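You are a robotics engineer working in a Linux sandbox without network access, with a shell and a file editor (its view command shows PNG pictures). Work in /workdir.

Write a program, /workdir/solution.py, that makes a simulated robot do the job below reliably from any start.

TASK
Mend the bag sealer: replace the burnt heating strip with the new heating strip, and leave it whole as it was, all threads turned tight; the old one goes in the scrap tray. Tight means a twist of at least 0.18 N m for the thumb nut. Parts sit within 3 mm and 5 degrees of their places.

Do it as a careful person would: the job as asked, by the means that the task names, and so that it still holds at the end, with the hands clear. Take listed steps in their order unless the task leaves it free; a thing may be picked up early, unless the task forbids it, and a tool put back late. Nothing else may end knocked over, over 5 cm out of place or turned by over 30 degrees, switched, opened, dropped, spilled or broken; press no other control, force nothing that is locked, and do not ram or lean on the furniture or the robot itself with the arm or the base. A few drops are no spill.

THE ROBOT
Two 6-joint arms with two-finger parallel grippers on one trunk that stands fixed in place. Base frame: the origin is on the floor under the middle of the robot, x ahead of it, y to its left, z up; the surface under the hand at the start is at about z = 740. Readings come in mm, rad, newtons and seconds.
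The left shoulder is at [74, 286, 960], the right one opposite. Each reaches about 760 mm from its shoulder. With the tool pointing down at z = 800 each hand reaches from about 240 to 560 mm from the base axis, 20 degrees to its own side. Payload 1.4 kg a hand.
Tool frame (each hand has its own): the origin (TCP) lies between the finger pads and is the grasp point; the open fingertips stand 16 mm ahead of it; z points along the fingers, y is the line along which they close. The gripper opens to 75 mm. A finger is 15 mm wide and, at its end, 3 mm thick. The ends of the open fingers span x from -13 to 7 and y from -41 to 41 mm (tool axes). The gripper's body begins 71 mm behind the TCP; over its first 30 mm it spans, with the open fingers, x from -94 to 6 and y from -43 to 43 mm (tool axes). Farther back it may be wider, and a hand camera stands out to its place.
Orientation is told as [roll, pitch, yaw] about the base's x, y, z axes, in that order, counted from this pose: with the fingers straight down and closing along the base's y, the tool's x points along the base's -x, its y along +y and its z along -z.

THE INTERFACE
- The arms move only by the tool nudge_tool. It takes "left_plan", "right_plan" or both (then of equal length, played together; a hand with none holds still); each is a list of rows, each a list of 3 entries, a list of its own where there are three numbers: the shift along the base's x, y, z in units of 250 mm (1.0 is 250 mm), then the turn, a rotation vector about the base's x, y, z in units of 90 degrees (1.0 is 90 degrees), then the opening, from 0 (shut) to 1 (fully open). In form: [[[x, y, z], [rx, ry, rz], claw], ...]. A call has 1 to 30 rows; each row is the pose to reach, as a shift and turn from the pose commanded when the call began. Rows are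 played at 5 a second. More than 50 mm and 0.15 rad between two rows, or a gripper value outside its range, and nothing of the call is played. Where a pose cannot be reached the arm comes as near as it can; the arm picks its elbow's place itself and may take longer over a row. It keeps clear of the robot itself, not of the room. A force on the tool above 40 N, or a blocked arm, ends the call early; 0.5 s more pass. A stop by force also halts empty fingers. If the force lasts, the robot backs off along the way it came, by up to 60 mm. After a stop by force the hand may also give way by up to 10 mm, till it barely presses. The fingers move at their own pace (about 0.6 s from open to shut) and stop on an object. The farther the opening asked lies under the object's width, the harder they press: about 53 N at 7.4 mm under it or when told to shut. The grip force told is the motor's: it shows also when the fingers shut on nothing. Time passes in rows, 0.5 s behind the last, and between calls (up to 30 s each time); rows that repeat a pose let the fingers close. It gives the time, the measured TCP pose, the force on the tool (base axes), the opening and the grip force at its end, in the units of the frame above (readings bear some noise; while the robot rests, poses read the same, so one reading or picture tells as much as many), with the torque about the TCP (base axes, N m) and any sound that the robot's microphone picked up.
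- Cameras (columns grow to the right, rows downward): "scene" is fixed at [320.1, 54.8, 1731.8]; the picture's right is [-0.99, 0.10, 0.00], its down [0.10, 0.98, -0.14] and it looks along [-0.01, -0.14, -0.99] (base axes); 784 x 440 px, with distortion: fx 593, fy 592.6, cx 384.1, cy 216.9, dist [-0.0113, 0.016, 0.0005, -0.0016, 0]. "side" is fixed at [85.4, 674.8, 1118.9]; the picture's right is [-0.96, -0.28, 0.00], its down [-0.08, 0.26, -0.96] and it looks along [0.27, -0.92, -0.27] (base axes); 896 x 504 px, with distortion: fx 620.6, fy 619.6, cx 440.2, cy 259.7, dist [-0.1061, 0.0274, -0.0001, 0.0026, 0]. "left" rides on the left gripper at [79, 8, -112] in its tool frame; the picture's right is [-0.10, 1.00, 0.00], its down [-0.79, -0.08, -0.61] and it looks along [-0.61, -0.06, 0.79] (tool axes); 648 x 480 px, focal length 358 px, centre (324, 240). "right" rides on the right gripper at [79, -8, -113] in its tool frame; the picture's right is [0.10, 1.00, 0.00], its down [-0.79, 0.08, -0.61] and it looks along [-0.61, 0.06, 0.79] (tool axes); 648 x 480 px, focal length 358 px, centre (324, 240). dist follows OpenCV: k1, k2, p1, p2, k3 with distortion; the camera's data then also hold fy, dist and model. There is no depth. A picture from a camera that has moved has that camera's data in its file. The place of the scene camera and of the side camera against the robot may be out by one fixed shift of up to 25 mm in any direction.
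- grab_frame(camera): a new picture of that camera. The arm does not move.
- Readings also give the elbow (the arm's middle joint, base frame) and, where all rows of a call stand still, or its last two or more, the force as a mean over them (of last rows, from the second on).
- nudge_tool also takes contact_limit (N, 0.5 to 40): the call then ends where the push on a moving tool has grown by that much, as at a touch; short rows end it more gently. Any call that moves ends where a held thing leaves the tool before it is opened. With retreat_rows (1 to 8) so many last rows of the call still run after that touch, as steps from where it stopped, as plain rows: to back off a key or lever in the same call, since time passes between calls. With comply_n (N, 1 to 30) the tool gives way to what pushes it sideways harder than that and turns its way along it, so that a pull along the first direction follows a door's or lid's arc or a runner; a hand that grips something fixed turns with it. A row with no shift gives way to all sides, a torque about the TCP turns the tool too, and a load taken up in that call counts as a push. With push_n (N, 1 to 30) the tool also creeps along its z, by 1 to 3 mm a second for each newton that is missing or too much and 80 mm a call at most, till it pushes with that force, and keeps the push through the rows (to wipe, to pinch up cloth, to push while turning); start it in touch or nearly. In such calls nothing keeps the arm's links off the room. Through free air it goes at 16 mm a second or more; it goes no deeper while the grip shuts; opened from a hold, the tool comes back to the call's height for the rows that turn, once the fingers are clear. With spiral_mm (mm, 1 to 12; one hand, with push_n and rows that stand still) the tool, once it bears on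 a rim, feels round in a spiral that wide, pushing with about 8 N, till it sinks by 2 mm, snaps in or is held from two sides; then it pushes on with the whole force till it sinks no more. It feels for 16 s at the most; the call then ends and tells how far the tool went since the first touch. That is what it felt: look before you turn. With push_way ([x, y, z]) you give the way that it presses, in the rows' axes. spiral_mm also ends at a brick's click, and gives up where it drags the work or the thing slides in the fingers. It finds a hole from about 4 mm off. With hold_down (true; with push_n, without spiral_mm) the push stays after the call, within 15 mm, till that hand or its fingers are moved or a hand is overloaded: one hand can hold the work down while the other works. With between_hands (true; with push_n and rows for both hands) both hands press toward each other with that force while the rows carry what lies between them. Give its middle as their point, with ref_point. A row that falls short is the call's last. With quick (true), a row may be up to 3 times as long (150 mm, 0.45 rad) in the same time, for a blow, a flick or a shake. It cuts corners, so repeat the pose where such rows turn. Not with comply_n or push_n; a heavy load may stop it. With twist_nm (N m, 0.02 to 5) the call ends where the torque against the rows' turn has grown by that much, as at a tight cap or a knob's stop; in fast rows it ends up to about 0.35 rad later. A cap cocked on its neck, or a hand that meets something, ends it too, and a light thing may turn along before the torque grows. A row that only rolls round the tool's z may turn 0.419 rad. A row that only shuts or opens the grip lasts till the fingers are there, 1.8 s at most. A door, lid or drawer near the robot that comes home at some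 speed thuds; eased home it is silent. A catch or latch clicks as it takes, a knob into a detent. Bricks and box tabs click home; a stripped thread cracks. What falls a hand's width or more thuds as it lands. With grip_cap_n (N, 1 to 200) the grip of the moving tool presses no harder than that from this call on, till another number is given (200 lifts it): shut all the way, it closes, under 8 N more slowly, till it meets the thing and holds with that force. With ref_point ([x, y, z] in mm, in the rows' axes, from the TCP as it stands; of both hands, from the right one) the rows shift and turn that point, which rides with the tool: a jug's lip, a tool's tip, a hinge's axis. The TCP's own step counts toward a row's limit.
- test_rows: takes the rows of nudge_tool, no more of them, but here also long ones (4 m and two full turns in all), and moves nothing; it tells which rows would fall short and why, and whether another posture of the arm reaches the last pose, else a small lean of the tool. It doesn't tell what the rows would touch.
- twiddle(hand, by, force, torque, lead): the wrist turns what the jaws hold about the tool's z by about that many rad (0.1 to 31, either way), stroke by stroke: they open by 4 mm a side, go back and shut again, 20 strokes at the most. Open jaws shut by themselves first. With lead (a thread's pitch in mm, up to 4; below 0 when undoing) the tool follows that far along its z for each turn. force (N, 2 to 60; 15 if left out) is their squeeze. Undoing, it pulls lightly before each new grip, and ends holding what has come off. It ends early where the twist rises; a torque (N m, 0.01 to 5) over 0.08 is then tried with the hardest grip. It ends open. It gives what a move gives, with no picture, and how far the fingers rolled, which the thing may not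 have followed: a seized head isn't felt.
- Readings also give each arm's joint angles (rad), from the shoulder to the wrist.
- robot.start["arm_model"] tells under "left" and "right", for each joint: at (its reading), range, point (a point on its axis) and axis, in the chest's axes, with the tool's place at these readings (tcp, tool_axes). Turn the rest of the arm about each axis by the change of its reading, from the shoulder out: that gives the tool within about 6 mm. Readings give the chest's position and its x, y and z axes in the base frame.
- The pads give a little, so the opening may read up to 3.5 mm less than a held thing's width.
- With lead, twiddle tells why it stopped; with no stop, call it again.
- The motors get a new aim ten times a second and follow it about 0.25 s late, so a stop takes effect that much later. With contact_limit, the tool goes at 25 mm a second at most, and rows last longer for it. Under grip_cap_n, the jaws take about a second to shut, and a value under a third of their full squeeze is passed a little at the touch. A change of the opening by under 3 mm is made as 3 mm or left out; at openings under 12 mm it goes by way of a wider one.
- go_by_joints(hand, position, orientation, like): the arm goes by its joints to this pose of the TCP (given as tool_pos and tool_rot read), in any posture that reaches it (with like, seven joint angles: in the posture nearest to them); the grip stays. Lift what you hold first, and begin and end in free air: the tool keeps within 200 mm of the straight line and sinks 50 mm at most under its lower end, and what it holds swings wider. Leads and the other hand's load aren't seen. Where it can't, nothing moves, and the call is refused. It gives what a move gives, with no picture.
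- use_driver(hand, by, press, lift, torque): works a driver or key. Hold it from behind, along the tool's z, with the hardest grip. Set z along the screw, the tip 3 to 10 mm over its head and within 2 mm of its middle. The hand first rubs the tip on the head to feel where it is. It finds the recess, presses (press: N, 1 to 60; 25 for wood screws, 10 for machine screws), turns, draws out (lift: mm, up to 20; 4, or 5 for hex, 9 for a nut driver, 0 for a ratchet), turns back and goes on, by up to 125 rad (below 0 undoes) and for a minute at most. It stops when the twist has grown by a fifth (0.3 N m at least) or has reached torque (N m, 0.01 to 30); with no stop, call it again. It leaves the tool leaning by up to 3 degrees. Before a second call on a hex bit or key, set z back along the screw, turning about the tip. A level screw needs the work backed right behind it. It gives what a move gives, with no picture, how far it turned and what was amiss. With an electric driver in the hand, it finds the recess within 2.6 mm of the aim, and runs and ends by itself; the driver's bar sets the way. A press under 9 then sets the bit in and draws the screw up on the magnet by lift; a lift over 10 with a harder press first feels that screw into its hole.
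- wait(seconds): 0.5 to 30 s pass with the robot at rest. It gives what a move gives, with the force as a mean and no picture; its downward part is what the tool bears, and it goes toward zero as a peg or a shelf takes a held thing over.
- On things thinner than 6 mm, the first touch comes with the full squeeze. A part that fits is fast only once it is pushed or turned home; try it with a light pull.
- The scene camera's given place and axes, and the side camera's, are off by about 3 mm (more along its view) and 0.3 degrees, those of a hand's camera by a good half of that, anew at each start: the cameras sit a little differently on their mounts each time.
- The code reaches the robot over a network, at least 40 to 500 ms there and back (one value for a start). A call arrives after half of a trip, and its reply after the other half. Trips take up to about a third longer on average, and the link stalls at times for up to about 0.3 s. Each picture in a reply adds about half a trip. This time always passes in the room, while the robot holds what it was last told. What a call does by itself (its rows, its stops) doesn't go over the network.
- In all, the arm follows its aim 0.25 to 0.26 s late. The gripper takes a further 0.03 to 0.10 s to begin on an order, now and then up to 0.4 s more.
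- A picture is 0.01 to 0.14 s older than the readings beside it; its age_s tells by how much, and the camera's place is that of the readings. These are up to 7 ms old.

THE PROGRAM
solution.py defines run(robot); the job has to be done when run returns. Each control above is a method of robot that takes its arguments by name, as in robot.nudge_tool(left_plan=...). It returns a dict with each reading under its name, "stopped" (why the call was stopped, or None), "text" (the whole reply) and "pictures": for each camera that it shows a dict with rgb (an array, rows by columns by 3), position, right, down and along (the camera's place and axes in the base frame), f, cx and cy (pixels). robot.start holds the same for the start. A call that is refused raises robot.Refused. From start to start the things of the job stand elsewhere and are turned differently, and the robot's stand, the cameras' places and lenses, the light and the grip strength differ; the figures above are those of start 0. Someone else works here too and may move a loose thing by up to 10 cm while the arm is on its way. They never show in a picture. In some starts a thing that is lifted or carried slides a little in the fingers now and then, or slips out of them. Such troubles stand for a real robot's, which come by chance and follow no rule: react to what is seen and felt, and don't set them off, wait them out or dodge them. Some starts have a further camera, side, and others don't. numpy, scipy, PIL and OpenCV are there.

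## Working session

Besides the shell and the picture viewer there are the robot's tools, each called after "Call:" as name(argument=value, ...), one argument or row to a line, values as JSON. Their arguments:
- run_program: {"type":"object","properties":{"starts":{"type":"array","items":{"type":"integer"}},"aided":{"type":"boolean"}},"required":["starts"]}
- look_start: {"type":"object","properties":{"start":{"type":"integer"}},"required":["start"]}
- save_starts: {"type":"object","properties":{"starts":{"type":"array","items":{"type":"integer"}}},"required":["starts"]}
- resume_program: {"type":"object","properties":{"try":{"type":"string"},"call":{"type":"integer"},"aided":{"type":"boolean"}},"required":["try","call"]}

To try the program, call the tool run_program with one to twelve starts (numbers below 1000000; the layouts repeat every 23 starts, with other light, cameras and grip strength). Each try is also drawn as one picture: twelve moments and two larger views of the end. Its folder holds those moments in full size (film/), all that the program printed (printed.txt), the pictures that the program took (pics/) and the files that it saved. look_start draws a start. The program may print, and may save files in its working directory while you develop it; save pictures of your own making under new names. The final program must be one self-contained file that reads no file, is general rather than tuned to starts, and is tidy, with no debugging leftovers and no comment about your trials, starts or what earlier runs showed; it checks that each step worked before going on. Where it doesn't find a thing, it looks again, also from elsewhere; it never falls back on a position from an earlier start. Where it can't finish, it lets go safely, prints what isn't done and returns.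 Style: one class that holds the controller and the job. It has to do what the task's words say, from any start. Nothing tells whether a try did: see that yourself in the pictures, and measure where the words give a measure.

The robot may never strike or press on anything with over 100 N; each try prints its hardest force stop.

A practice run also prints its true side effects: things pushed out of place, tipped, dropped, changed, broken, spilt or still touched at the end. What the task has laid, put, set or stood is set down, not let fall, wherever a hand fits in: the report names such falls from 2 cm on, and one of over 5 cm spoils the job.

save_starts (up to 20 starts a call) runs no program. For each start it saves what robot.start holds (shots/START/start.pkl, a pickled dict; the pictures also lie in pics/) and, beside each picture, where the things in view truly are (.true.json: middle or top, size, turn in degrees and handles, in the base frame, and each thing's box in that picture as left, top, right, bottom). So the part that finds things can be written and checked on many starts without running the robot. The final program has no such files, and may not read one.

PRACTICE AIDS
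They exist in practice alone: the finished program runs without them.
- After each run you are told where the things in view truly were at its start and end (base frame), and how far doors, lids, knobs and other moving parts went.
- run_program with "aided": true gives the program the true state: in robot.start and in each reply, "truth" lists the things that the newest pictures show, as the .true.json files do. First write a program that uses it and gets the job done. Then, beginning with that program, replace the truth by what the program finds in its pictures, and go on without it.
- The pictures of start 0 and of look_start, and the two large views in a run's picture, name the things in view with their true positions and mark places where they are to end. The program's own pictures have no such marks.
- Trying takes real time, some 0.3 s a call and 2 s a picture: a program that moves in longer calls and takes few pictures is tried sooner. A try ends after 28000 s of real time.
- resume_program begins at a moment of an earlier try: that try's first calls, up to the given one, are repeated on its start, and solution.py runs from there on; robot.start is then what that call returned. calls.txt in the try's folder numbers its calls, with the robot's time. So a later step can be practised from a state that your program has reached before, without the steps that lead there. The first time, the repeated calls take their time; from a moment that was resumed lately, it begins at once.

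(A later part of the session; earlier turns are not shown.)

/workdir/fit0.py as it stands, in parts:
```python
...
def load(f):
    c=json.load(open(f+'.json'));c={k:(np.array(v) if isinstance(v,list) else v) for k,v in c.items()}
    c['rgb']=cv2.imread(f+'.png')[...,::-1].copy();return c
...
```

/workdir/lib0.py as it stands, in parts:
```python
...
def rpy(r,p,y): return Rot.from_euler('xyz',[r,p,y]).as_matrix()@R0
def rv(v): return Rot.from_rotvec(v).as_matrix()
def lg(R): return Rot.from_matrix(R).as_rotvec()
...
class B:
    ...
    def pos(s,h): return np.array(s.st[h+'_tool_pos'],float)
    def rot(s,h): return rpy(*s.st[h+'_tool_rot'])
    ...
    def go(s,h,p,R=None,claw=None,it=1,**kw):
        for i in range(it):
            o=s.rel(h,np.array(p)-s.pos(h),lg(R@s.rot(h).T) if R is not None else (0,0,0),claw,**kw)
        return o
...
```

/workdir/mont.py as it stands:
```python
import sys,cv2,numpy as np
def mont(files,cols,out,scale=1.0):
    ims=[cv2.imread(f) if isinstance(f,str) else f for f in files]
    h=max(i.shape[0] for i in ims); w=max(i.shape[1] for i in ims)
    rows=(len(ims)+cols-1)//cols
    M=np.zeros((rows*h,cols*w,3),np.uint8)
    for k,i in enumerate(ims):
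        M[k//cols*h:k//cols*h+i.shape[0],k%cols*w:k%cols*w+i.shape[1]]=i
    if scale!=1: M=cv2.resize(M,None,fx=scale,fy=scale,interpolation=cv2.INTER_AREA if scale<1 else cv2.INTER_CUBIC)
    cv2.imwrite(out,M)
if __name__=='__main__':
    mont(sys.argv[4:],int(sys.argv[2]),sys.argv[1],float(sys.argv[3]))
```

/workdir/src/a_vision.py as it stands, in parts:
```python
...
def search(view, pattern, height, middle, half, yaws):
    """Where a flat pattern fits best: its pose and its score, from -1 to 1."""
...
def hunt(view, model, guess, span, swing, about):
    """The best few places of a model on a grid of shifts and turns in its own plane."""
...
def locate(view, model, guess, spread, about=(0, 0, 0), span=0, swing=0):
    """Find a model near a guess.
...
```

Call:
run_program(
  starts=[0,1,2,3,4,5,6,7,8,9,10,11],
  aided=true,
)

```text
start 0: the program ran to its end; ended at 13 s after 8 calls; force stops 0; side effects: none; picture: runs/009_start0/film.png
truly, at the start (base frame, mm): bag sealer middle [472.0, -126.0, 803.0], turned -97.0 degrees; new heating strip middle [277.0, -247.0, 748.0], turned -95.0 degrees; strip cover middle [480.0, -98.0, 823.0], turned -97.0 degrees; thumb nut middle [493.0, 9.0, 836.0], turned -97.0 degrees; thumb nut middle [466.0, -206.0, 836.0], turned -97.0 degrees; burnt heating strip middle [480.0, -98.0, 821.0], turned -97.0 degrees; scrap tray top [326.0, 146.0, 744.0], turned 174.0 degrees; sealer arm middle [441.0, -398.0, 958.0], turned to 140.0 degrees (shut 0.0, open 140.0); spares tray middle [256.0, -241.0, 748.0], turned -101.0 degrees; scrap tray middle [326.0, 146.0, 748.0], turned 174.0 degrees; bag sealer leaflet middle [674.0, -124.0, 873.0], turned -91.0 degrees
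truly, at the end (base frame, mm): bag sealer middle [472.0, -126.0, 803.0], turned -97.0 degrees; new heating strip middle [277.0, -247.0, 748.0], turned -95.0 degrees; strip cover middle [480.0, -98.0, 823.0], turned -97.0 degrees; thumb nut middle [493.0, 9.0, 836.0], turned -97.0 degrees; thumb nut middle [466.0, -206.0, 836.0], turned -97.0 degrees; burnt heating strip middle [480.0, -98.0, 821.0], turned -97.0 degrees; scrap tray top [326.0, 146.0, 744.0], turned 174.0 degrees; spares tray middle [256.0, -241.0, 748.0], turned -101.0 degrees; sealer arm middle [441.0, -398.0, 958.0], turned to 140.0 degrees (shut 0.0, open 140.0); scrap tray middle [326.0, 146.0, 748.0], turned 174.0 degrees; bag sealer leaflet middle [674.0, -124.0, 873.0], turned -91.0 degrees
truly, parts that move: sealer arm turns from 0 (shut) to 140 (open) degrees: 140 at the start, 140 to 140 on the way, 140 at the end
[ 271.07340949 -314.74123947  748.        ] [ 1.3000e-01  1.1000e-01  2.5400e+00  4.8000e-01  0.0000e+00 -1.3500e+00
  3.0613e+02]
 t=10.4 right [272.5, -314.5, 824.0] [-0.1, 0.0, 85.2] F [0.8, -0.4, 0.1] M [0.02, 0.01, -0.01] w 60.1 0.1 stop None
 t=12.0 right [271.1, -314.7, 789.4] [-0.1, 0.0, 85.2] F [-0.1, -0.5, -0.8] M [0.0, -0.03, 0.02] w 60.1 0.1 stop None

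start 1: the program ran to its end; ended at 12 s after 8 calls; force stops 0; side effects: none; picture: runs/009_start1/film.png
truly, at the start (base frame, mm): bag sealer middle [468.0, -73.0, 803.0], turned -99.0 degrees; new heating strip middle [283.0, -43.0, 748.0], turned 107.0 degrees; strip cover middle [476.0, -46.0, 823.0], turned -99.0 degrees; thumb nut middle [493.0, 60.0, 836.0], turned -99.0 degrees; thumb nut middle [460.0, -153.0, 836.0], turned -99.0 degrees; scrap tray top [383.0, 282.0, 744.0], turned -174.0 degrees; sealer arm middle [431.0, -345.0, 958.0], turned to 140.0 degrees (shut 0.0, open 140.0); spares tray middle [295.0, -78.0, 748.0], turned -86.0 degrees; scrap tray middle [383.0, 282.0, 748.0], turned -174.0 degrees; bag sealer leaflet middle [723.0, -102.0, 873.0], turned -79.0 degrees
truly, at the end (base frame, mm): bag sealer middle [468.0, -73.0, 803.0], turned -99.0 degrees; new heating strip middle [283.0, -43.0, 748.0], turned 107.0 degrees; strip cover middle [476.0, -46.0, 823.0], turned -99.0 degrees; thumb nut middle [493.0, 60.0, 836.0], turned -99.0 degrees; thumb nut middle [460.0, -153.0, 836.0], turned -99.0 degrees; scrap tray top [383.0, 282.0, 744.0], turned -174.0 degrees; spares tray middle [295.0, -78.0, 748.0], turned -86.0 degrees; sealer arm middle [431.0, -345.0, 958.0], turned to 140.0 degrees (shut 0.0, open 140.0); scrap tray middle [383.0, 282.0, 748.0], turned -174.0 degrees; bag sealer leaflet middle [723.0, -102.0, 873.0], turned -79.0 degrees
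truly, parts that move: sealer arm turns from 0 (shut) to 140 (open) degrees: 140 at the start, 140 to 140 on the way, 140 at the end
[ 302.88127592 -108.02872341  748.        ] [  0.79   0.46   2.06   0.62   0.    -1.07 199.52]
 t=10.2 right [302.1, -109.2, 822.9] [-0.1, -0.3, 106.8] F [0.0, -0.8, 1.1] M [-0.03, 0.0, 0.0] w 60.1 0.0 stop None
 t=11.4 right [301.4, -108.3, 789.9] [0.3, 0.0, 107.1] F [0.9, -0.2, -0.6] M [0.0, 0.01, -0.01] w 60.1 0.0 stop None

start 2: the program ran to its end; ended at 11 s after 8 calls; force stops 0; side effects: none; picture: runs/009_start2/film.png
truly, at the start (base frame, mm): bag sealer middle [446.0, -79.0, 803.0], turned -88.0 degrees; new heating strip middle [237.0, -75.0, 748.0], turned -92.0 degrees; strip cover middle [449.0, -51.0, 823.0], turned -88.0 degrees; thumb nut middle [445.0, 57.0, 836.0], turned -88.0 degrees; thumb nut middle [454.0, -159.0, 836.0], turned -88.0 degrees; burnt heating strip middle [449.0, -51.0, 821.0], turned -88.0 degrees; scrap tray top [366.0, 228.0, 744.0], turned -161.0 degrees; sealer arm middle [461.0, -353.0, 958.0], turned to 140.0 degrees (shut 0.0, open 140.0); spares tray middle [232.0, -75.0, 748.0], turned -92.0 degrees; scrap tray middle [366.0, 228.0, 748.0], turned -161.0 degrees; bag sealer leaflet middle [673.0, -18.0, 873.0], turned -95.0 degrees
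truly, at the end (base frame, mm): bag sealer middle [446.0, -79.0, 803.0], turned -88.0 degrees; new heating strip middle [237.0, -75.0, 748.0], turned -92.0 degrees; strip cover middle [449.0, -51.0, 823.0], turned -88.0 degrees; thumb nut middle [445.0, 57.0, 836.0], turned -88.0 degrees; thumb nut middle [454.0, -159.0, 836.0], turned -88.0 degrees; burnt heating strip middle [449.0, -51.0, 821.0], turned -88.0 degrees; scrap tray top [366.0, 228.0, 744.0], turned -161.0 degrees; spares tray middle [232.0, -75.0, 748.0], turned -92.0 degrees; scrap tray middle [366.0, 228.0, 748.0], turned -161.0 degrees; sealer arm middle [461.0, -353.0, 958.0], turned to 140.0 degrees (shut 0.0, open 140.0)
truly, parts that move: sealer arm turns from 0 (shut) to 140 (open) degrees: 140 at the start, 140 to 140 on the way, 140 at the end
[ 234.62683422 -142.95857624  748.        ] [  0.85   0.27   2.34   0.53   0.    -0.69 258.4 ]
 t=9.8 right [236.7, -141.5, 823.1] [0.1, -0.4, 88.0] F [0.2, 0.0, 0.5] M [-0.01, 0.02, -0.01] w 60.1 0.1 stop None
 t=11.0 right [233.8, -142.9, 789.7] [-0.2, 0.1, 88.1] F [-0.7, -0.4, -0.3] M [0.0, 0.03, 0.01] w 60.1 0.1 stop None

start 3: the program ran to its end; ended at 10 s after 8 calls; force stops 0; side effects: none; picture: runs/009_start3/film.png
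truly, at the start (base frame, mm): bag sealer middle [467.0, -121.0, 803.0], turned -98.0 degrees; new heating strip middle [275.0, -66.0, 748.0], turned -90.0 degrees; strip cover middle [475.0, -94.0, 823.0], turned -98.0 degrees; thumb nut middle [490.0, 13.0, 836.0], turned -98.0 degrees; thumb nut middle [460.0, -201.0, 836.0], turned -98.0 degrees; burnt heating strip middle [475.0, -94.0, 821.0], turned -98.0 degrees; scrap tray top [377.0, 194.0, 744.0], turned 180.0 degrees; sealer arm middle [432.0, -393.0, 958.0], turned to 140.0 degrees (shut 0.0, open 140.0); scrap tray middle [377.0, 194.0, 748.0], turned 180.0 degrees; spares tray middle [270.0, -66.0, 748.0], turned -90.0 degrees; bag sealer leaflet middle [672.0, -107.0, 873.0], turned -93.0 degrees
truly, at the end (base frame, mm): bag sealer middle [467.0, -121.0, 803.0], turned -98.0 degrees; new heating strip middle [275.0, -66.0, 748.0], turned -90.0 degrees; strip cover middle [475.0, -94.0, 823.0], turned -98.0 degrees; thumb nut middle [490.0, 13.0, 836.0], turned -98.0 degrees; thumb nut middle [460.0, -201.0, 836.0], turned -98.0 degrees; burnt heating strip middle [475.0, -94.0, 821.0], turned -98.0 degrees; scrap tray top [377.0, 194.0, 744.0], turned 180.0 degrees; spares tray middle [270.0, -66.0, 748.0], turned -90.0 degrees; sealer arm middle [432.0, -393.0, 958.0], turned to 140.0 degrees (shut 0.0, open 140.0); scrap tray middle [377.0, 194.0, 748.0], turned 180.0 degrees; bag sealer leaflet middle [672.0, -107.0, 873.0], turned -93.0 degrees
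truly, parts that move: sealer arm turns from 0 (shut) to 140 (open) degrees: 140 at the start, 140 to 140 on the way, 140 at the end
[ 275. -134.  748.] [  0.77   0.37   2.19   0.58   0.    -0.8  226.35]
 t=9.2 right [276.8, -130.3, 822.3] [-0.1, -0.2, 90.3] F [0.0, 0.5, 0.6] M [-0.02, -0.01, -0.02] w 60.1 0.0 stop None
 t=10.2 right [274.0, -134.3, 791.1] [0.0, -0.1, 90.3] F [-0.3, 0.0, 0.7] M [-0.04, 0.01, -0.02] w 60.1 0.1 stop None

start 4: the program ran to its end; ended at 11 s after 8 calls; force stops 0; side effects: none; picture: runs/009_start4/film.png
truly, at the start (base frame, mm): bag sealer middle [442.0, -47.0, 803.0], turned -97.0 degrees; new heating strip middle [243.0, -80.0, 748.0], turned 88.0 degrees; strip cover middle [450.0, -20.0, 823.0], turned -97.0 degrees; thumb nut middle [463.0, 87.0, 836.0], turned -97.0 degrees; thumb nut middle [436.0, -127.0, 836.0], turned -97.0 degrees; scrap tray top [344.0, 268.0, 744.0], turned 178.0 degrees; sealer arm middle [410.0, -319.0, 958.0], turned to 140.0 degrees (shut 0.0, open 140.0); spares tray middle [248.0, -53.0, 748.0], turned -90.0 degrees; scrap tray middle [344.0, 268.0, 748.0], turned 178.0 degrees
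truly, at the end (base frame, mm): bag sealer middle [442.0, -47.0, 803.0], turned -97.0 degrees; new heating strip middle [243.0, -80.0, 748.0], turned 88.0 degrees; strip cover middle [450.0, -20.0, 823.0], turned -97.0 degrees; thumb nut middle [463.0, 87.0, 836.0], turned -97.0 degrees; thumb nut middle [436.0, -127.0, 836.0], turned -97.0 degrees; scrap tray top [344.0, 268.0, 744.0], turned 178.0 degrees; spares tray middle [248.0, -53.0, 748.0], turned -90.0 degrees; sealer arm middle [410.0, -319.0, 958.0], turned to 140.0 degrees (shut 0.0, open 140.0); scrap tray middle [344.0, 268.0, 748.0], turned 178.0 degrees
truly, parts that move: sealer arm turns from 0 (shut) to 140 (open) degrees: 140 at the start, 140 to 140 on the way, 140 at the end
[ 240.62683422 -147.95857624  748.        ] [  0.82   0.27   2.34   0.53   0.    -0.71 258.1 ]
 t=9.8 right [242.4, -145.3, 824.0] [-0.1, -0.6, 88.1] F [0.1, -0.9, 0.0] M [0.01, 0.03, -0.01] w 60.0 0.0 stop None
 t=11.1 right [239.5, -148.9, 789.4] [0.2, 0.4, 88.3] F [0.2, 0.5, 0.2] M [-0.01, 0.04, 0.0] w 60.0 0.1 stop None

start 5: the program ran to its end; ended at 12 s after 8 calls; force stops 0; side effects: none; picture: runs/009_start5/film.png
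truly, at the start (base frame, mm): bag sealer middle [445.0, -44.0, 803.0], turned -89.0 degrees; new heating strip middle [221.0, -89.0, 748.0], turned 93.0 degrees; strip cover middle [449.0, -16.0, 823.0], turned -89.0 degrees; thumb nut middle [447.0, 92.0, 836.0], turned -89.0 degrees; thumb nut middle [451.0, -124.0, 836.0], turned -89.0 degrees; burnt heating strip middle [449.0, -16.0, 821.0], turned -89.0 degrees; scrap tray top [391.0, 277.0, 744.0], turned 177.0 degrees; spares tray middle [245.0, -61.0, 748.0], turned -99.0 degrees; sealer arm middle [454.0, -318.0, 958.0], turned to 140.0 degrees (shut 0.0, open 140.0); scrap tray middle [391.0, 277.0, 748.0], turned 177.0 degrees; bag sealer leaflet middle [671.0, -83.0, 873.0], turned -106.0 degrees
truly, at the end (base frame, mm): bag sealer middle [445.0, -44.0, 803.0], turned -89.0 degrees; new heating strip middle [221.0, -89.0, 748.0], turned 93.0 degrees; strip cover middle [449.0, -16.0, 823.0], turned -89.0 degrees; thumb nut middle [447.0, 92.0, 836.0], turned -89.0 degrees; thumb nut middle [451.0, -124.0, 836.0], turned -89.0 degrees; burnt heating strip middle [449.0, -16.0, 821.0], turned -89.0 degrees; scrap tray top [391.0, 277.0, 744.0], turned 177.0 degrees; spares tray middle [245.0, -61.0, 748.0], turned -99.0 degrees; sealer arm middle [454.0, -318.0, 958.0], turned to 140.0 degrees (shut 0.0, open 140.0); scrap tray middle [391.0, 277.0, 748.0], turned 177.0 degrees; bag sealer leaflet middle [671.0, -83.0, 873.0], turned -106.0 degrees
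truly, parts that move: sealer arm turns from 0 (shut) to 140 (open) degrees: 140 at the start, 140 to 140 on the way, 140 at the end
[ 224.55884502 -156.90680836  748.        ] [ 8.6000e-01  2.1000e-01  2.4200e+00  5.1000e-01  0.0000e+00 -7.7000e-01
  2.7719e+02]
 t=10.3 right [225.1, -154.2, 822.1] [0.1, -0.3, 93.4] F [-0.3, -0.3, -0.3] M [0.01, 0.02, 0.0] w 59.8 0.2 stop None
 t=11.6 right [223.7, -156.3, 805.9] [-0.1, 0.0, 93.3] F [0.6, 0.2, -0.8] M [0.0, 0.01, 0.02] w 59.8 0.0 stop None

start 6: the program ran to its end; ended at 13 s after 8 calls; force stops 0; side effects: none; picture: runs/009_start6/film.png
truly, at the start (base frame, mm): bag sealer middle [460.0, -120.0, 803.0], turned -104.0 degrees; new heating strip middle [254.0, -145.0, 748.0], turned 95.0 degrees; strip cover middle [471.0, -94.0, 823.0], turned -104.0 degrees; thumb nut middle [497.0, 11.0, 836.0], turned -104.0 degrees; thumb nut middle [445.0, -199.0, 836.0], turned -104.0 degrees; burnt heating strip middle [471.0, -94.0, 821.0], turned -104.0 degrees; scrap tray top [438.0, 143.0, 744.0], turned -180.0 degrees; sealer arm middle [397.0, -387.0, 958.0], turned to 140.0 degrees (shut 0.0, open 140.0); spares tray middle [281.0, -122.0, 748.0], turned -84.0 degrees; scrap tray middle [438.0, 143.0, 748.0], turned -180.0 degrees; bag sealer leaflet middle [722.0, -174.0, 873.0], turned -100.0 degrees
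truly, at the end (base frame, mm): bag sealer middle [460.0, -120.0, 803.0], turned -104.0 degrees; new heating strip middle [254.0, -145.0, 748.0], turned 95.0 degrees; strip cover middle [471.0, -94.0, 823.0], turned -104.0 degrees; thumb nut middle [497.0, 11.0, 836.0], turned -104.0 degrees; thumb nut middle [445.0, -199.0, 836.0], turned -104.0 degrees; burnt heating strip middle [471.0, -94.0, 821.0], turned -104.0 degrees; scrap tray top [438.0, 143.0, 744.0], turned -180.0 degrees; spares tray middle [281.0, -122.0, 748.0], turned -84.0 degrees; sealer arm middle [397.0, -387.0, 958.0], turned to 140.0 degrees (shut 0.0, open 140.0); scrap tray middle [438.0, 143.0, 748.0], turned -180.0 degrees
truly, parts that move: sealer arm turns from 0 (shut) to 140 (open) degrees: 140 at the start, 140 to 140 on the way, 140 at the end
[ 259.92659051 -212.74123947  748.        ] [ 5.9000e-01  1.8000e-01  2.4700e+00  5.0000e-01  0.0000e+00 -1.0700e+00
  2.8828e+02]
 t=10.7 right [259.5, -208.9, 822.6] [0.0, -0.3, 95.4] F [-0.3, -0.6, 0.3] M [0.0, 0.0, 0.0] w 59.8 0.0 stop None
 t=12.5 right [258.9, -212.3, 790.3] [0.2, 0.2, 95.5] F [1.4, 0.2, 0.2] M [0.01, 0.04, 0.0] w 59.8 0.0 stop None

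start 7: the program ran to its end; ended at 11 s after 8 calls; force stops 0; side effects: none; picture: runs/009_start7/film.png
truly, at the start (base frame, mm): bag sealer middle [441.0, -194.0, 803.0], turned -113.0 degrees; new heating strip middle [246.0, -168.0, 748.0], turned -89.0 degrees; strip cover middle [456.0, -170.0, 823.0], turned -113.0 degrees; thumb nut middle [497.0, -70.0, 836.0], turned -113.0 degrees; thumb nut middle [414.0, -270.0, 836.0], turned -113.0 degrees; scrap tray top [364.0, 136.0, 744.0], turned -165.0 degrees; sealer arm middle [339.0, -449.0, 958.0], turned to 140.0 degrees (shut 0.0, open 140.0); spares tray middle [241.0, -168.0, 748.0], turned -89.0 degrees; scrap tray middle [364.0, 136.0, 748.0], turned -165.0 degrees; bag sealer leaflet middle [674.0, -147.0, 873.0], turned -93.0 degrees
truly, at the end (base frame, mm): bag sealer middle [441.0, -194.0, 803.0], turned -113.0 degrees; new heating strip middle [246.0, -168.0, 748.0], turned -89.0 degrees; strip cover middle [456.0, -170.0, 823.0], turned -113.0 degrees; thumb nut middle [497.0, -70.0, 836.0], turned -113.0 degrees; thumb nut middle [414.0, -270.0, 836.0], turned -113.0 degrees; scrap tray top [364.0, 136.0, 744.0], turned -165.0 degrees; spares tray middle [241.0, -168.0, 748.0], turned -89.0 degrees; sealer arm middle [339.0, -449.0, 958.0], turned to 140.0 degrees (shut 0.0, open 140.0); scrap tray middle [364.0, 136.0, 748.0], turned -165.0 degrees; bag sealer leaflet middle [674.0, -147.0, 873.0], turned -93.0 degrees
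truly, parts that move: sealer arm turns from 0 (shut) to 140 (open) degrees: 140 at the start, 140 to 140 on the way, 140 at the end
[ 247.18676364 -235.98964327  748.        ] [ 5.2000e-01  1.1000e-01  2.5500e+00  4.8000e-01  0.0000e+00 -1.0600e+00
  3.0752e+02]
 t=9.7 right [247.4, -234.0, 823.9] [-0.1, 0.0, 91.1] F [-1.0, -0.2, 0.1] M [0.04, -0.04, 0.0] w 59.9 0.1 stop None
 t=10.9 right [247.1, -235.1, 790.6] [0.0, 0.1, 91.1] F [-0.4, 0.2, 1.0] M [0.02, -0.03, 0.0] w 59.9 0.1 stop None

start 8: the program ran to its end; ended at 12 s after 8 calls; force stops 0; side effects: none; picture: runs/009_start8/film.png
truly, at the start (base frame, mm): bag sealer middle [466.0, -62.0, 803.0], turned -75.0 degrees; new heating strip middle [288.0, -2.0, 748.0], turned -88.0 degrees; strip cover middle [462.0, -34.0, 823.0], turned -75.0 degrees; thumb nut middle [435.0, 70.0, 836.0], turned -75.0 degrees; thumb nut middle [490.0, -139.0, 836.0], turned -75.0 degrees; scrap tray top [383.0, 276.0, 744.0], turned -176.0 degrees; spares tray middle [284.0, -27.0, 748.0], turned -97.0 degrees; sealer arm middle [539.0, -327.0, 958.0], turned to 140.0 degrees (shut 0.0, open 140.0); scrap tray middle [383.0, 276.0, 748.0], turned -176.0 degrees
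truly, at the end (base frame, mm): bag sealer middle [466.0, -62.0, 803.0], turned -75.0 degrees; new heating strip middle [288.0, -2.0, 748.0], turned -88.0 degrees; strip cover middle [462.0, -34.0, 823.0], turned -75.0 degrees; thumb nut middle [435.0, 70.0, 836.0], turned -75.0 degrees; thumb nut middle [490.0, -139.0, 836.0], turned -75.0 degrees; scrap tray top [383.0, 276.0, 744.0], turned -176.0 degrees; spares tray middle [284.0, -27.0, 748.0], turned -97.0 degrees; scrap tray middle [383.0, 276.0, 748.0], turned -176.0 degrees; sealer arm middle [539.0, -327.0, 958.0], turned to 140.0 degrees (shut 0.0, open 140.0); bag sealer leaflet middle [728.0, -60.0, 873.0], turned -84.0 degrees
truly, parts that move: sealer arm turns from 0 (shut) to 140 (open) degrees: 140 at the start, 140 to 140 on the way, 140 at the end
[290.37316578 -69.95857624 748.        ] [  0.87   0.54   1.92   0.68   0.    -0.73 171.44]
 t=10.2 right [288.8, -69.3, 826.1] [-0.2, -0.5, 92.1] F [-0.6, 0.5, 0.0] M [0.01, 0.01, -0.02] w 59.9 0.1 stop None
 t=11.8 right [290.0, -69.2, 788.3] [-0.1, -0.1, 92.0] F [0.8, -0.7, 0.1] M [0.0, 0.03, -0.02] w 59.9 0.1 stop None

start 9: the program ran to its end; ended at 14 s after 8 calls; force stops 0; side effects: none; picture: runs/009_start9/film.png
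truly, at the start (base frame, mm): bag sealer middle [434.0, -133.0, 803.0], turned -99.0 degrees; new heating strip middle [178.0, -143.0, 744.0], turned 90.0 degrees; strip cover middle [443.0, -106.0, 823.0], turned -99.0 degrees; thumb nut middle [460.0, 0.0, 836.0], turned -99.0 degrees; thumb nut middle [425.0, -213.0, 836.0], turned -99.0 degrees; scrap tray top [326.0, 144.0, 744.0], turned -178.0 degrees; spares tray middle [271.0, -161.0, 748.0], turned -92.0 degrees; sealer arm middle [394.0, -405.0, 958.0], turned to 140.0 degrees (shut 0.0, open 140.0); scrap tray middle [326.0, 144.0, 748.0], turned -178.0 degrees; bag sealer leaflet middle [676.0, -97.0, 873.0], turned -81.0 degrees
truly, at the end (base frame, mm): bag sealer middle [434.0, -133.0, 803.0], turned -99.0 degrees; new heating strip middle [178.0, -143.0, 744.0], turned 90.0 degrees; strip cover middle [443.0, -106.0, 823.0], turned -99.0 degrees; thumb nut middle [460.0, 0.0, 836.0], turned -99.0 degrees; thumb nut middle [425.0, -213.0, 836.0], turned -99.0 degrees; scrap tray top [326.0, 144.0, 744.0], turned -178.0 degrees; spares tray middle [271.0, -161.0, 748.0], turned -92.0 degrees; sealer arm middle [394.0, -405.0, 958.0], turned to 140.0 degrees (shut 0.0, open 140.0); scrap tray middle [326.0, 144.0, 748.0], turned -178.0 degrees
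truly, parts that move: sealer arm turns from 0 (shut) to 140 (open) degrees: 140 at the start, 140 to 140 on the way, 140 at the end
[ 178. -211.  744.] [ 8.4000e-01 -1.0000e-02  2.7000e+00  4.5000e-01  0.0000e+00 -7.3000e-01
  3.4395e+02]
 t=11.2 right [203.7, -209.5, 844.3] [0.4, -0.2, 89.9] F [2.0, 0.2, 0.9] M [-0.02, 0.01, -0.01] w 59.8 0.1 stop None
 t=12.9 right [203.6, -209.7, 844.3] [0.4, -0.2, 89.9] F [0.8, 0.3, 0.2] M [-0.02, -0.01, 0.0] w 59.8 0.2 stop None

start 10: the program ran to its end; ended at 11 s after 8 calls; force stops 0; side effects: none; picture: runs/009_start10/film.png
truly, at the start (base frame, mm): bag sealer middle [485.0, -179.0, 803.0], turned -87.0 degrees; new heating strip middle [309.0, -178.0, 748.0], turned 107.0 degrees; strip cover middle [488.0, -151.0, 823.0], turned -87.0 degrees; thumb nut middle [482.0, -43.0, 836.0], turned -87.0 degrees; thumb nut middle [493.0, -259.0, 836.0], turned -87.0 degrees; burnt heating strip middle [488.0, -151.0, 821.0], turned -87.0 degrees; scrap tray top [379.0, 182.0, 744.0], turned 171.0 degrees; spares tray middle [307.0, -145.0, 748.0], turned -93.0 degrees; sealer arm middle [503.0, -453.0, 958.0], turned to 140.0 degrees (shut 0.0, open 140.0); scrap tray middle [379.0, 182.0, 748.0], turned 171.0 degrees
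truly, at the end (base frame, mm): bag sealer middle [485.0, -179.0, 803.0], turned -87.0 degrees; new heating strip middle [309.0, -178.0, 748.0], turned 107.0 degrees; strip cover middle [488.0, -151.0, 823.0], turned -87.0 degrees; thumb nut middle [482.0, -43.0, 836.0], turned -87.0 degrees; thumb nut middle [493.0, -259.0, 836.0], turned -87.0 degrees; burnt heating strip middle [488.0, -151.0, 821.0], turned -87.0 degrees; scrap tray top [379.0, 182.0, 744.0], turned 171.0 degrees; spares tray middle [307.0, -145.0, 748.0], turned -93.0 degrees; sealer arm middle [503.0, -453.0, 958.0], turned to 140.0 degrees (shut 0.0, open 140.0); scrap tray middle [379.0, 182.0, 748.0], turned 171.0 degrees; bag sealer leaflet middle [727.0, -85.0, 873.0], turned -95.0 degrees
truly, parts that move: sealer arm turns from 0 (shut) to 140 (open) degrees: 140 at the start, 140 to 140 on the way, 140 at the end
[ 328.88127592 -243.02872341  748.        ] [  0.37   0.3    2.31   0.54   0.    -1.5  251.33]
 t=9.9 right [330.1, -243.3, 824.0] [0.1, -0.3, 106.9] F [-0.5, 0.0, 0.4] M [-0.01, -0.02, 0.02] w 60.0 0.0 stop None
 t=11.0 right [328.7, -242.9, 788.8] [0.2, 0.2, 106.9] F [0.7, 0.0, 0.9] M [0.01, 0.02, 0.0] w 60.0 0.0 stop None

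start 11: the program ran to its end; ended at 14 s after 8 calls; force stops 0; side effects: none; picture: runs/009_start11/film.png
truly, at the start (base frame, mm): bag sealer middle [445.0, -112.0, 803.0], turned -69.0 degrees; new heating strip middle [243.0, -209.0, 748.0], turned -86.0 degrees; strip cover middle [438.0, -85.0, 823.0], turned -69.0 degrees; thumb nut middle [399.0, 16.0, 836.0], turned -69.0 degrees; thumb nut middle [478.0, -185.0, 836.0], turned -69.0 degrees; scrap tray top [337.0, 185.0, 744.0], turned 168.0 degrees; sealer arm middle [549.0, -366.0, 958.0], turned to 140.0 degrees (shut 0.0, open 140.0); spares tray middle [238.0, -210.0, 748.0], turned -86.0 degrees; scrap tray middle [337.0, 185.0, 748.0], turned 168.0 degrees; bag sealer leaflet middle [674.0, -106.0, 873.0], turned -87.0 degrees
truly, at the end (base frame, mm): bag sealer middle [445.0, -112.0, 803.0], turned -69.0 degrees; new heating strip middle [243.0, -209.0, 748.0], turned -86.0 degrees; strip cover middle [438.0, -85.0, 823.0], turned -69.0 degrees; thumb nut middle [399.0, 16.0, 836.0], turned -69.0 degrees; thumb nut middle [478.0, -185.0, 836.0], turned -69.0 degrees; scrap tray top [337.0, 185.0, 744.0], turned 168.0 degrees; spares tray middle [238.0, -210.0, 748.0], turned -86.0 degrees; scrap tray middle [337.0, 185.0, 748.0], turned 168.0 degrees; sealer arm middle [549.0, -366.0, 958.0], turned to 140.0 degrees (shut 0.0, open 140.0)
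truly, parts that move: sealer arm turns from 0 (shut) to 140 (open) degrees: 140 at the start, 140 to 140 on the way, 140 at the end
[ 247.74344021 -276.83435542  748.        ] [ 3.5000e-01  4.0000e-02  2.6200e+00  4.8000e-01  0.0000e+00 -1.2900e+00
  3.2512e+02]
 t=11.0 right [248.8, -276.1, 823.0] [0.0, 0.1, 94.3] F [0.9, -0.4, 0.8] M [0.02, 0.01, 0.05] w 60.0 0.0 stop None
 t=12.8 right [246.0, -276.5, 788.4] [0.0, 0.1, 93.9] F [0.2, -0.3, 1.0] M [0.0, 0.0, 0.03] w 60.0 0.0 stop None
```

```bash
cd /workdir
python - <<'EOF'
import pickle
for s in (5,9):
    L=pickle.load(open(f'runs/009_start{s}/log.pkl','rb'))
    for n,kw,o in L[3:]:
        if n=='nudge_tool': print(s,o['stopped'],[l for l in o['text'].split('\n') if not l.startswith(('left_','right_','chest','time'))],o['right_joint angles'])
EOF
python mont.py v/a.png 3 0.8 runs/009_start9/pics/003_scene.png runs/009_start5/pics/003_scene.png runs/009_start9/pics/*side.png $(ls runs/009_start9/film/* | tail -3)
```

```text
5 None ["right joints allow a turn about the tool's z of: [3.142, -1.047]"] [0.752, 0.049, 0.0, 2.098, 0.991, 1.562, -0.866]
5 None ["right joints allow a turn about the tool's z of: [3.142, -0.175]"] [0.86, 0.127, 0.0, 2.367, 0.644, 1.566, -0.77]
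5 None ["right hand out of reach, approached as far as the arm can: row 1 (row 1: the arm would meet the robot's body; short by 15.0 mm and 0.0 rad)", "right joints allow a turn about the tool's z of: [3.142, 0.0]"] [0.862, 0.169, 0.0, 2.403, 0.569, 1.573, -0.768]
9 None ["right joints allow a turn about the tool's z of: [3.316, -1.047]"] [0.593, -0.063, 0.0, 2.21, 0.997, 1.566, -0.972]
9 None ["right hand out of reach, approached as far as the arm can: row 3 (row 3: the arm would meet the robot's body; short by 9.0 mm and 0.0 rad)", "right joints allow a turn about the tool's z of: [3.142, 0.0]"] [0.745, -0.131, 0.0, 2.517, 0.757, 1.564, -0.824]
9 None ["right hand out of reach, approached as far as the arm can: row 1 (row 1: the arm would meet the robot's body; short by 31.0 mm and 0.0 rad)", "right joints allow a turn about the tool's z of: [3.142, 0.0]"] [0.745, -0.129, 0.0, 2.517, 0.759, 1.564, -0.824][ WARN:0@0.012] global loadsave.cpp:275 findDecoder imread_('runs/009_start9/pics/003_scene.png'): can't open/read file: check file path/integrity
[ WARN:0@0.013] global loadsave.cpp:275 findDecoder imread_('runs/009_start5/pics/003_scene.png'): can't open/read file: check file path/integrity
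Traceback (most recent call last):
  File "/workdir/mont.py", line 12, in <module>
    mont(sys.argv[4:],int(sys.argv[2]),sys.argv[1],float(sys.argv[3]))
    ~~~~^^^^^^^^^^^^^^^^^^^^^^^^^^^^^^^^^^^^^^^^^^^^^^^^^^^^^^^^^^^^^^
  File "/workdir/mont.py", line 4, in mont
    h=max(i.shape[0] for i in ims); w=max(i.shape[1] for i in ims)
  File "/workdir/mont.py", line 4, in <genexpr>
    h=max(i.shape[0] for i in ims); w=max(i.shape[1] for i in ims)
          ^^^^^^^
AttributeError: 'NoneType' object has no attribute 'shape'
```

View /workdir/v/a.png

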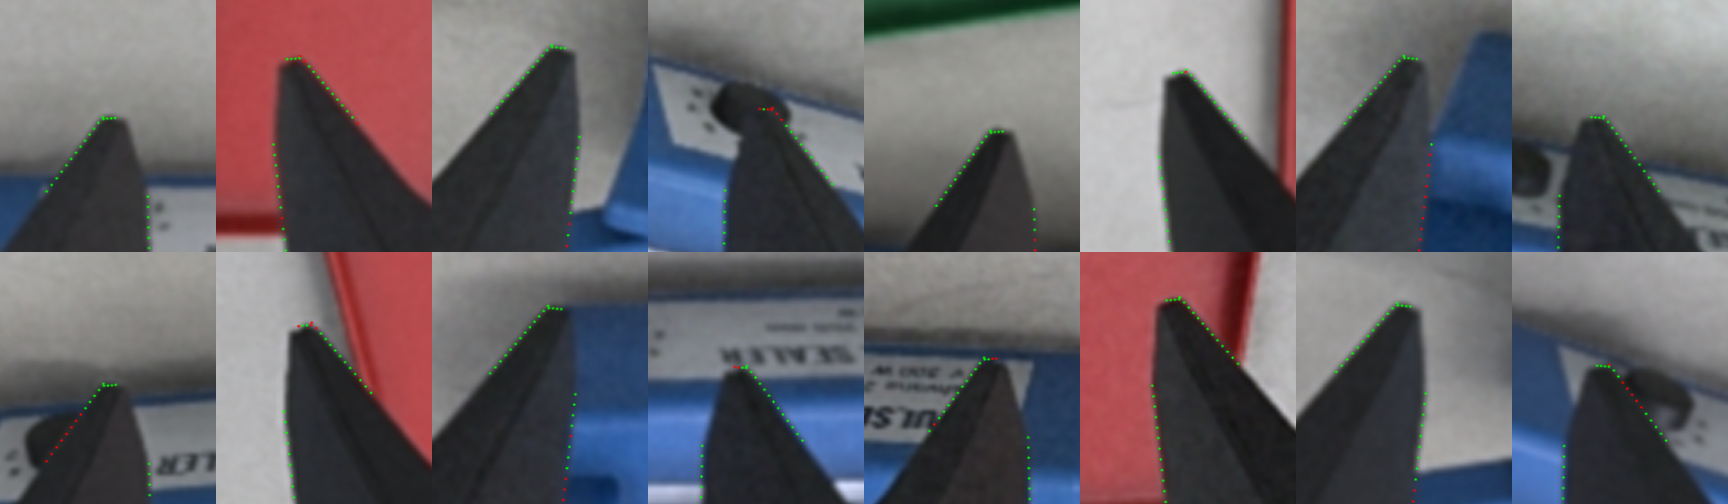

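```bash
cd /workdir && cat > e8.py <<'EOF'
import re
def run(robot):
    b=B(robot)
    b.go('left',[230,400,990],rpy(0,0,0.4)); b.go('right',[300,-300,900],rpy(0,0,0),claw=.4)
    f=open('map.txt','w');first=True
    def test(p,R):
        nonlocal first
        rows=[[((np.array(q)-b.pos('right'))/250).tolist(),(lg(R@b.rot('right').T)/(np.pi/2)).tolist(),.4] for q in p]
        o=robot.test_rows(right_plan=rows)
        if first: print(o.keys(),o['text']); first=False
        return o['text']
    for yaw in (90,-90,45,0):
      for lean in (0,20,-20):
        for z in (758,800):
            out=[]
            for y in (-330,-270,-210,-150,-90,-30,30):
                xs=list(range(320,130,-10))
                t=test([(x,y,z) for x in xs],rpy(0,-lean*D,yaw*D))
                m=re.search(r'rows? (\d+)',t)
                out.append((xs[int(m.group(1))-1] if m else 0,'b' if 'body' in t else '-'))
            print(yaw,lean,z,' '.join('%d%s'%o for o in out),file=f,flush=True)
    print(t)
EOF
cat lib0.py e8.py > solution.py; python mont.py v/a.png 2 1 runs/009_start9/pics/*[1-9]_scene.png runs/009_start5/pics/*[1-9]_scene.png
```

```text
(no output)
```

Call:
run_program(
  starts=[9],
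)

```text
start 9: the program ran to its end; ended at 73 s after 170 calls; force stops 0; side effects: none; picture: runs/010_start9/film.png
truly, at the start (base frame, mm): bag sealer middle [434.0, -133.0, 803.0], turned -99.0 degrees; new heating strip middle [178.0, -143.0, 744.0], turned 90.0 degrees; strip cover middle [443.0, -106.0, 823.0], turned -99.0 degrees; thumb nut middle [460.0, 0.0, 836.0], turned -99.0 degrees; thumb nut middle [425.0, -213.0, 836.0], turned -99.0 degrees; scrap tray top [326.0, 144.0, 744.0], turned -178.0 degrees; spares tray middle [271.0, -161.0, 748.0], turned -92.0 degrees; sealer arm middle [394.0, -405.0, 958.0], turned to 140.0 degrees (shut 0.0, open 140.0); scrap tray middle [326.0, 144.0, 748.0], turned -178.0 degrees; bag sealer leaflet middle [676.0, -97.0, 873.0], turned -81.0 degrees
truly, at the end (base frame, mm): bag sealer middle [434.0, -133.0, 803.0], turned -99.0 degrees; new heating strip middle [178.0, -143.0, 744.0], turned 90.0 degrees; strip cover middle [443.0, -106.0, 823.0], turned -99.0 degrees; thumb nut middle [460.0, 0.0, 836.0], turned -99.0 degrees; thumb nut middle [425.0, -213.0, 836.0], turned -99.0 degrees; scrap tray top [326.0, 144.0, 744.0], turned -178.0 degrees; sealer arm middle [394.0, -405.0, 958.0], turned to 140.0 degrees (shut 0.0, open 140.0); spares tray middle [271.0, -161.0, 748.0], turned -92.0 degrees; scrap tray middle [326.0, 144.0, 748.0], turned -178.0 degrees; bag sealer leaflet middle [676.0, -97.0, 873.0], turned -81.0 degrees
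truly, parts that move: sealer arm turns from 0 (shut) to 140 (open) degrees: 140 at the start, 140 to 140 on the way, 140 at the end
dict_keys(['stopped', 'text', 'right hand would fall short', 'pictures']) right hand would fall short: row 13, 14, 15, 16, 17, 18, 19 (row 13: the arm would meet the robot's body; short by 9.0 mm and 0.0 rad; no clear posture reaches the last pose from here)
right hand would fall short: row 16, 17, 18, 19 (row 16: the arm would meet the robot's body; short by 4.0 mm and 0.0 rad; no clear posture reaches the last pose from here)
```

```bash
cd /workdir && cat runs/010_start9/map.txt
```

```text
90 0 758 200b 200b 200b 200b 200b 200b 200b
90 0 800 200b 200b 200b 200b 200b 200b 200b
90 20 758 200b 200b 200b 200b 200b 200b 200b
90 20 800 200b 200b 200b 200b 200b 200b 200b
90 -20 758 200b 200b 200b 200b 200b 200b 200b
90 -20 800 200b 200b 200b 200b 200b 200b 200b
-90 0 758 200b 200b 200b 250- 320- 320- 320-
-90 0 800 200b 200b 200b 250- 320- 320- 320-
-90 20 758 200b 200b 260- 320- 320- 320- 320-
-90 20 800 200b 200b 260- 320- 320- 320- 320-
-90 -20 758 200b 200b 200b 200b 280- 320- 320-
-90 -20 800 200b 200b 200b 200b 280- 320- 320-
45 0 758 190b 190b 190b 190b 190b 190b 190b
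45 0 800 190b 190b 190b 190b 190b 190b 190b
45 20 758 250b 250b 250b 250b 250b 250b 250b
45 20 800 210b 210b 210b 210b 210b 210b 210b
45 -20 758 180b 180b 180b 180b 180b 180b 320-
45 -20 800 180b 180b 180b 180b 180b 180b 320-
0 0 758 200b 200b 190b 160b 160b 160b 160b
0 0 800 200b 200b 170b 170b 160b 160b 160b
0 20 758 300b 300b 290b 300b 300b 300b 300b
0 20 800 230b 230b 230b 190b 190b 190b 190b
0 -20 758 150b 150b 150b 150b 150b 150b 150b
0 -20 800 170b 170b 170b 170b 170b 170b 170b
```

View /workdir/v/a.png

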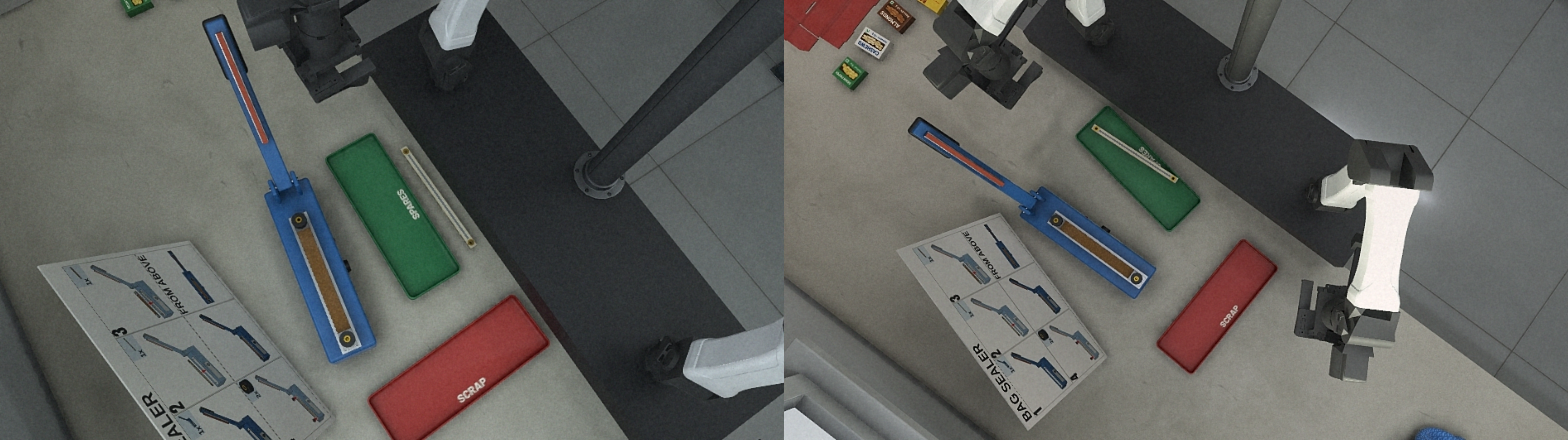

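```bash
cd /workdir && cat > e8.py <<'EOF'
import re
def run(robot):
    b=B(robot)
    b.go('left',[230,400,990],rpy(0,0,0.4)); b.go('right',[300,-300,900],rpy(0,0,0),claw=.3)
    f=open('map.txt','w')
    def edge(y,z,R,w):
        xs=list(range(330,100,-8))
        rows=[[((np.array([x,y,z])-R@[2,0,16]-b.pos('right'))/250).tolist(),(lg(R@b.rot('right').T)/(np.pi/2)).tolist(),w/75] for x in xs]
        t=robot.test_rows(right_plan=rows)['text'];m=re.search(r'\(row (\d+): (.*?); short by ([\d.]+)',t)
        return '%d%s'%(xs[int(m.group(1))-1]+float(m.group(3)),'b' if 'body' in m.group(2) else '-') if m else 'ok'
    for w in(22,):
      for tilt in(0,10,15,20,25,30):
        print('tilt',tilt,[edge(y,744,rv([0,tilt*D,0])@rpy(0,0,90*D),w) for y in(-300,-210,-100,0)],file=f)
    print('w60',edge(-210,744,rpy(0,0,90*D),60),file=f)
    for y in(-300,-210,-100):
      print('z',y,[edge(y,z,rpy(0,0,90*D),22) for z in(770,790,810,830,850,870,900,950)],file=f)
      print('z yaw0',y,[edge(y,z,rpy(0,0,0),22) for z in(744,770,810,850,900,950)],file=f)
      print('z lean15',y,[edge(y,z,rpy(0,-15*D,0),22) for z in(744,755,770,790,810,850,900,950)],file=f)
    print('lean',[edge(-100,744,rpy(0,-l*D,0),22) for l in(5,10,15,20,25,30)],file=f)
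    print('yaw',[edge(-100,744,rpy(0,0,l*D),22) for l in(15,30,45,60,75,105,120)],file=f)
    f.close()
EOF
cat lib0.py e8.py > solution.py
```

```text
(no output)
```

Call:
run_program(
  starts=[9],
  aided=true,
)

```text
start 9: the program ran to its end; ended at 47 s after 106 calls; force stops 0; side effects: none; picture: runs/011_start9/film.png
truly, at the start (base frame, mm): bag sealer middle [434.0, -133.0, 803.0], turned -99.0 degrees; new heating strip middle [178.0, -143.0, 744.0], turned 90.0 degrees; strip cover middle [443.0, -106.0, 823.0], turned -99.0 degrees; thumb nut middle [460.0, 0.0, 836.0], turned -99.0 degrees; thumb nut middle [425.0, -213.0, 836.0], turned -99.0 degrees; scrap tray top [326.0, 144.0, 744.0], turned -178.0 degrees; spares tray middle [271.0, -161.0, 748.0], turned -92.0 degrees; sealer arm middle [394.0, -405.0, 958.0], turned to 140.0 degrees (shut 0.0, open 140.0); scrap tray middle [326.0, 144.0, 748.0], turned -178.0 degrees; bag sealer leaflet middle [676.0, -97.0, 873.0], turned -81.0 degrees
truly, at the end (base frame, mm): bag sealer middle [434.0, -133.0, 803.0], turned -99.0 degrees; new heating strip middle [178.0, -143.0, 744.0], turned 90.0 degrees; strip cover middle [443.0, -106.0, 823.0], turned -99.0 degrees; thumb nut middle [460.0, 0.0, 836.0], turned -99.0 degrees; thumb nut middle [425.0, -213.0, 836.0], turned -99.0 degrees; scrap tray top [326.0, 144.0, 744.0], turned -178.0 degrees; sealer arm middle [394.0, -405.0, 958.0], turned to 140.0 degrees (shut 0.0, open 140.0); spares tray middle [271.0, -161.0, 748.0], turned -92.0 degrees; scrap tray middle [326.0, 144.0, 748.0], turned -178.0 degrees; bag sealer leaflet middle [676.0, -97.0, 873.0], turned -81.0 degrees
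truly, parts that move: sealer arm turns from 0 (shut) to 140 (open) degrees: 140 at the start, 140 to 140 on the way, 140 at the end
```

```bash
cd /workdir && cat runs/011_start9/map.txt | tr -d "'"
```

```text
tilt 0 [209b, 209b, 209b, 209b]
tilt 10 [193b, 193b, 193b, 193b]
tilt 15 [185b, 185b, 185b, 185b]
tilt 20 [176b, 176b, 176b, 176b]
tilt 25 [171b, 171b, 171b, 171b]
tilt 30 [166b, 166b, 166b, 335-]
w60 209b
z -300 [209b, 202b, 194b, 186b, 181b, 165b, 162b, 144b]
z yaw0 -300 [204b, 199b, 228b, 224b, 198b, 142b]
z lean15 -300 [298b, 294b, 237b, 235b, 245b, 262b, 244b, 176b]
z -210 [209b, 202b, 194b, 186b, 181b, 116b, ok, ok]
z yaw0 -210 [194b, 174b, 171b, 171b, ok, ok]
z lean15 -210 [298b, 293b, 230b, 211b, 183b, 173b, 123b, ok]
z -100 [209b, 202b, 194b, 186b, 181b, ok, ok, ok]
z yaw0 -100 [170b, 170b, 171b, 171b, ok, ok]
z lean15 -100 [298b, 294b, 193b, 189b, 184b, 173b, ok, ok]
lean [264b, 284b, 298b, 307b, 315b, 321b]
yaw [179b, 187b, 194b, 199b, 201b, 230b, 247b]
```

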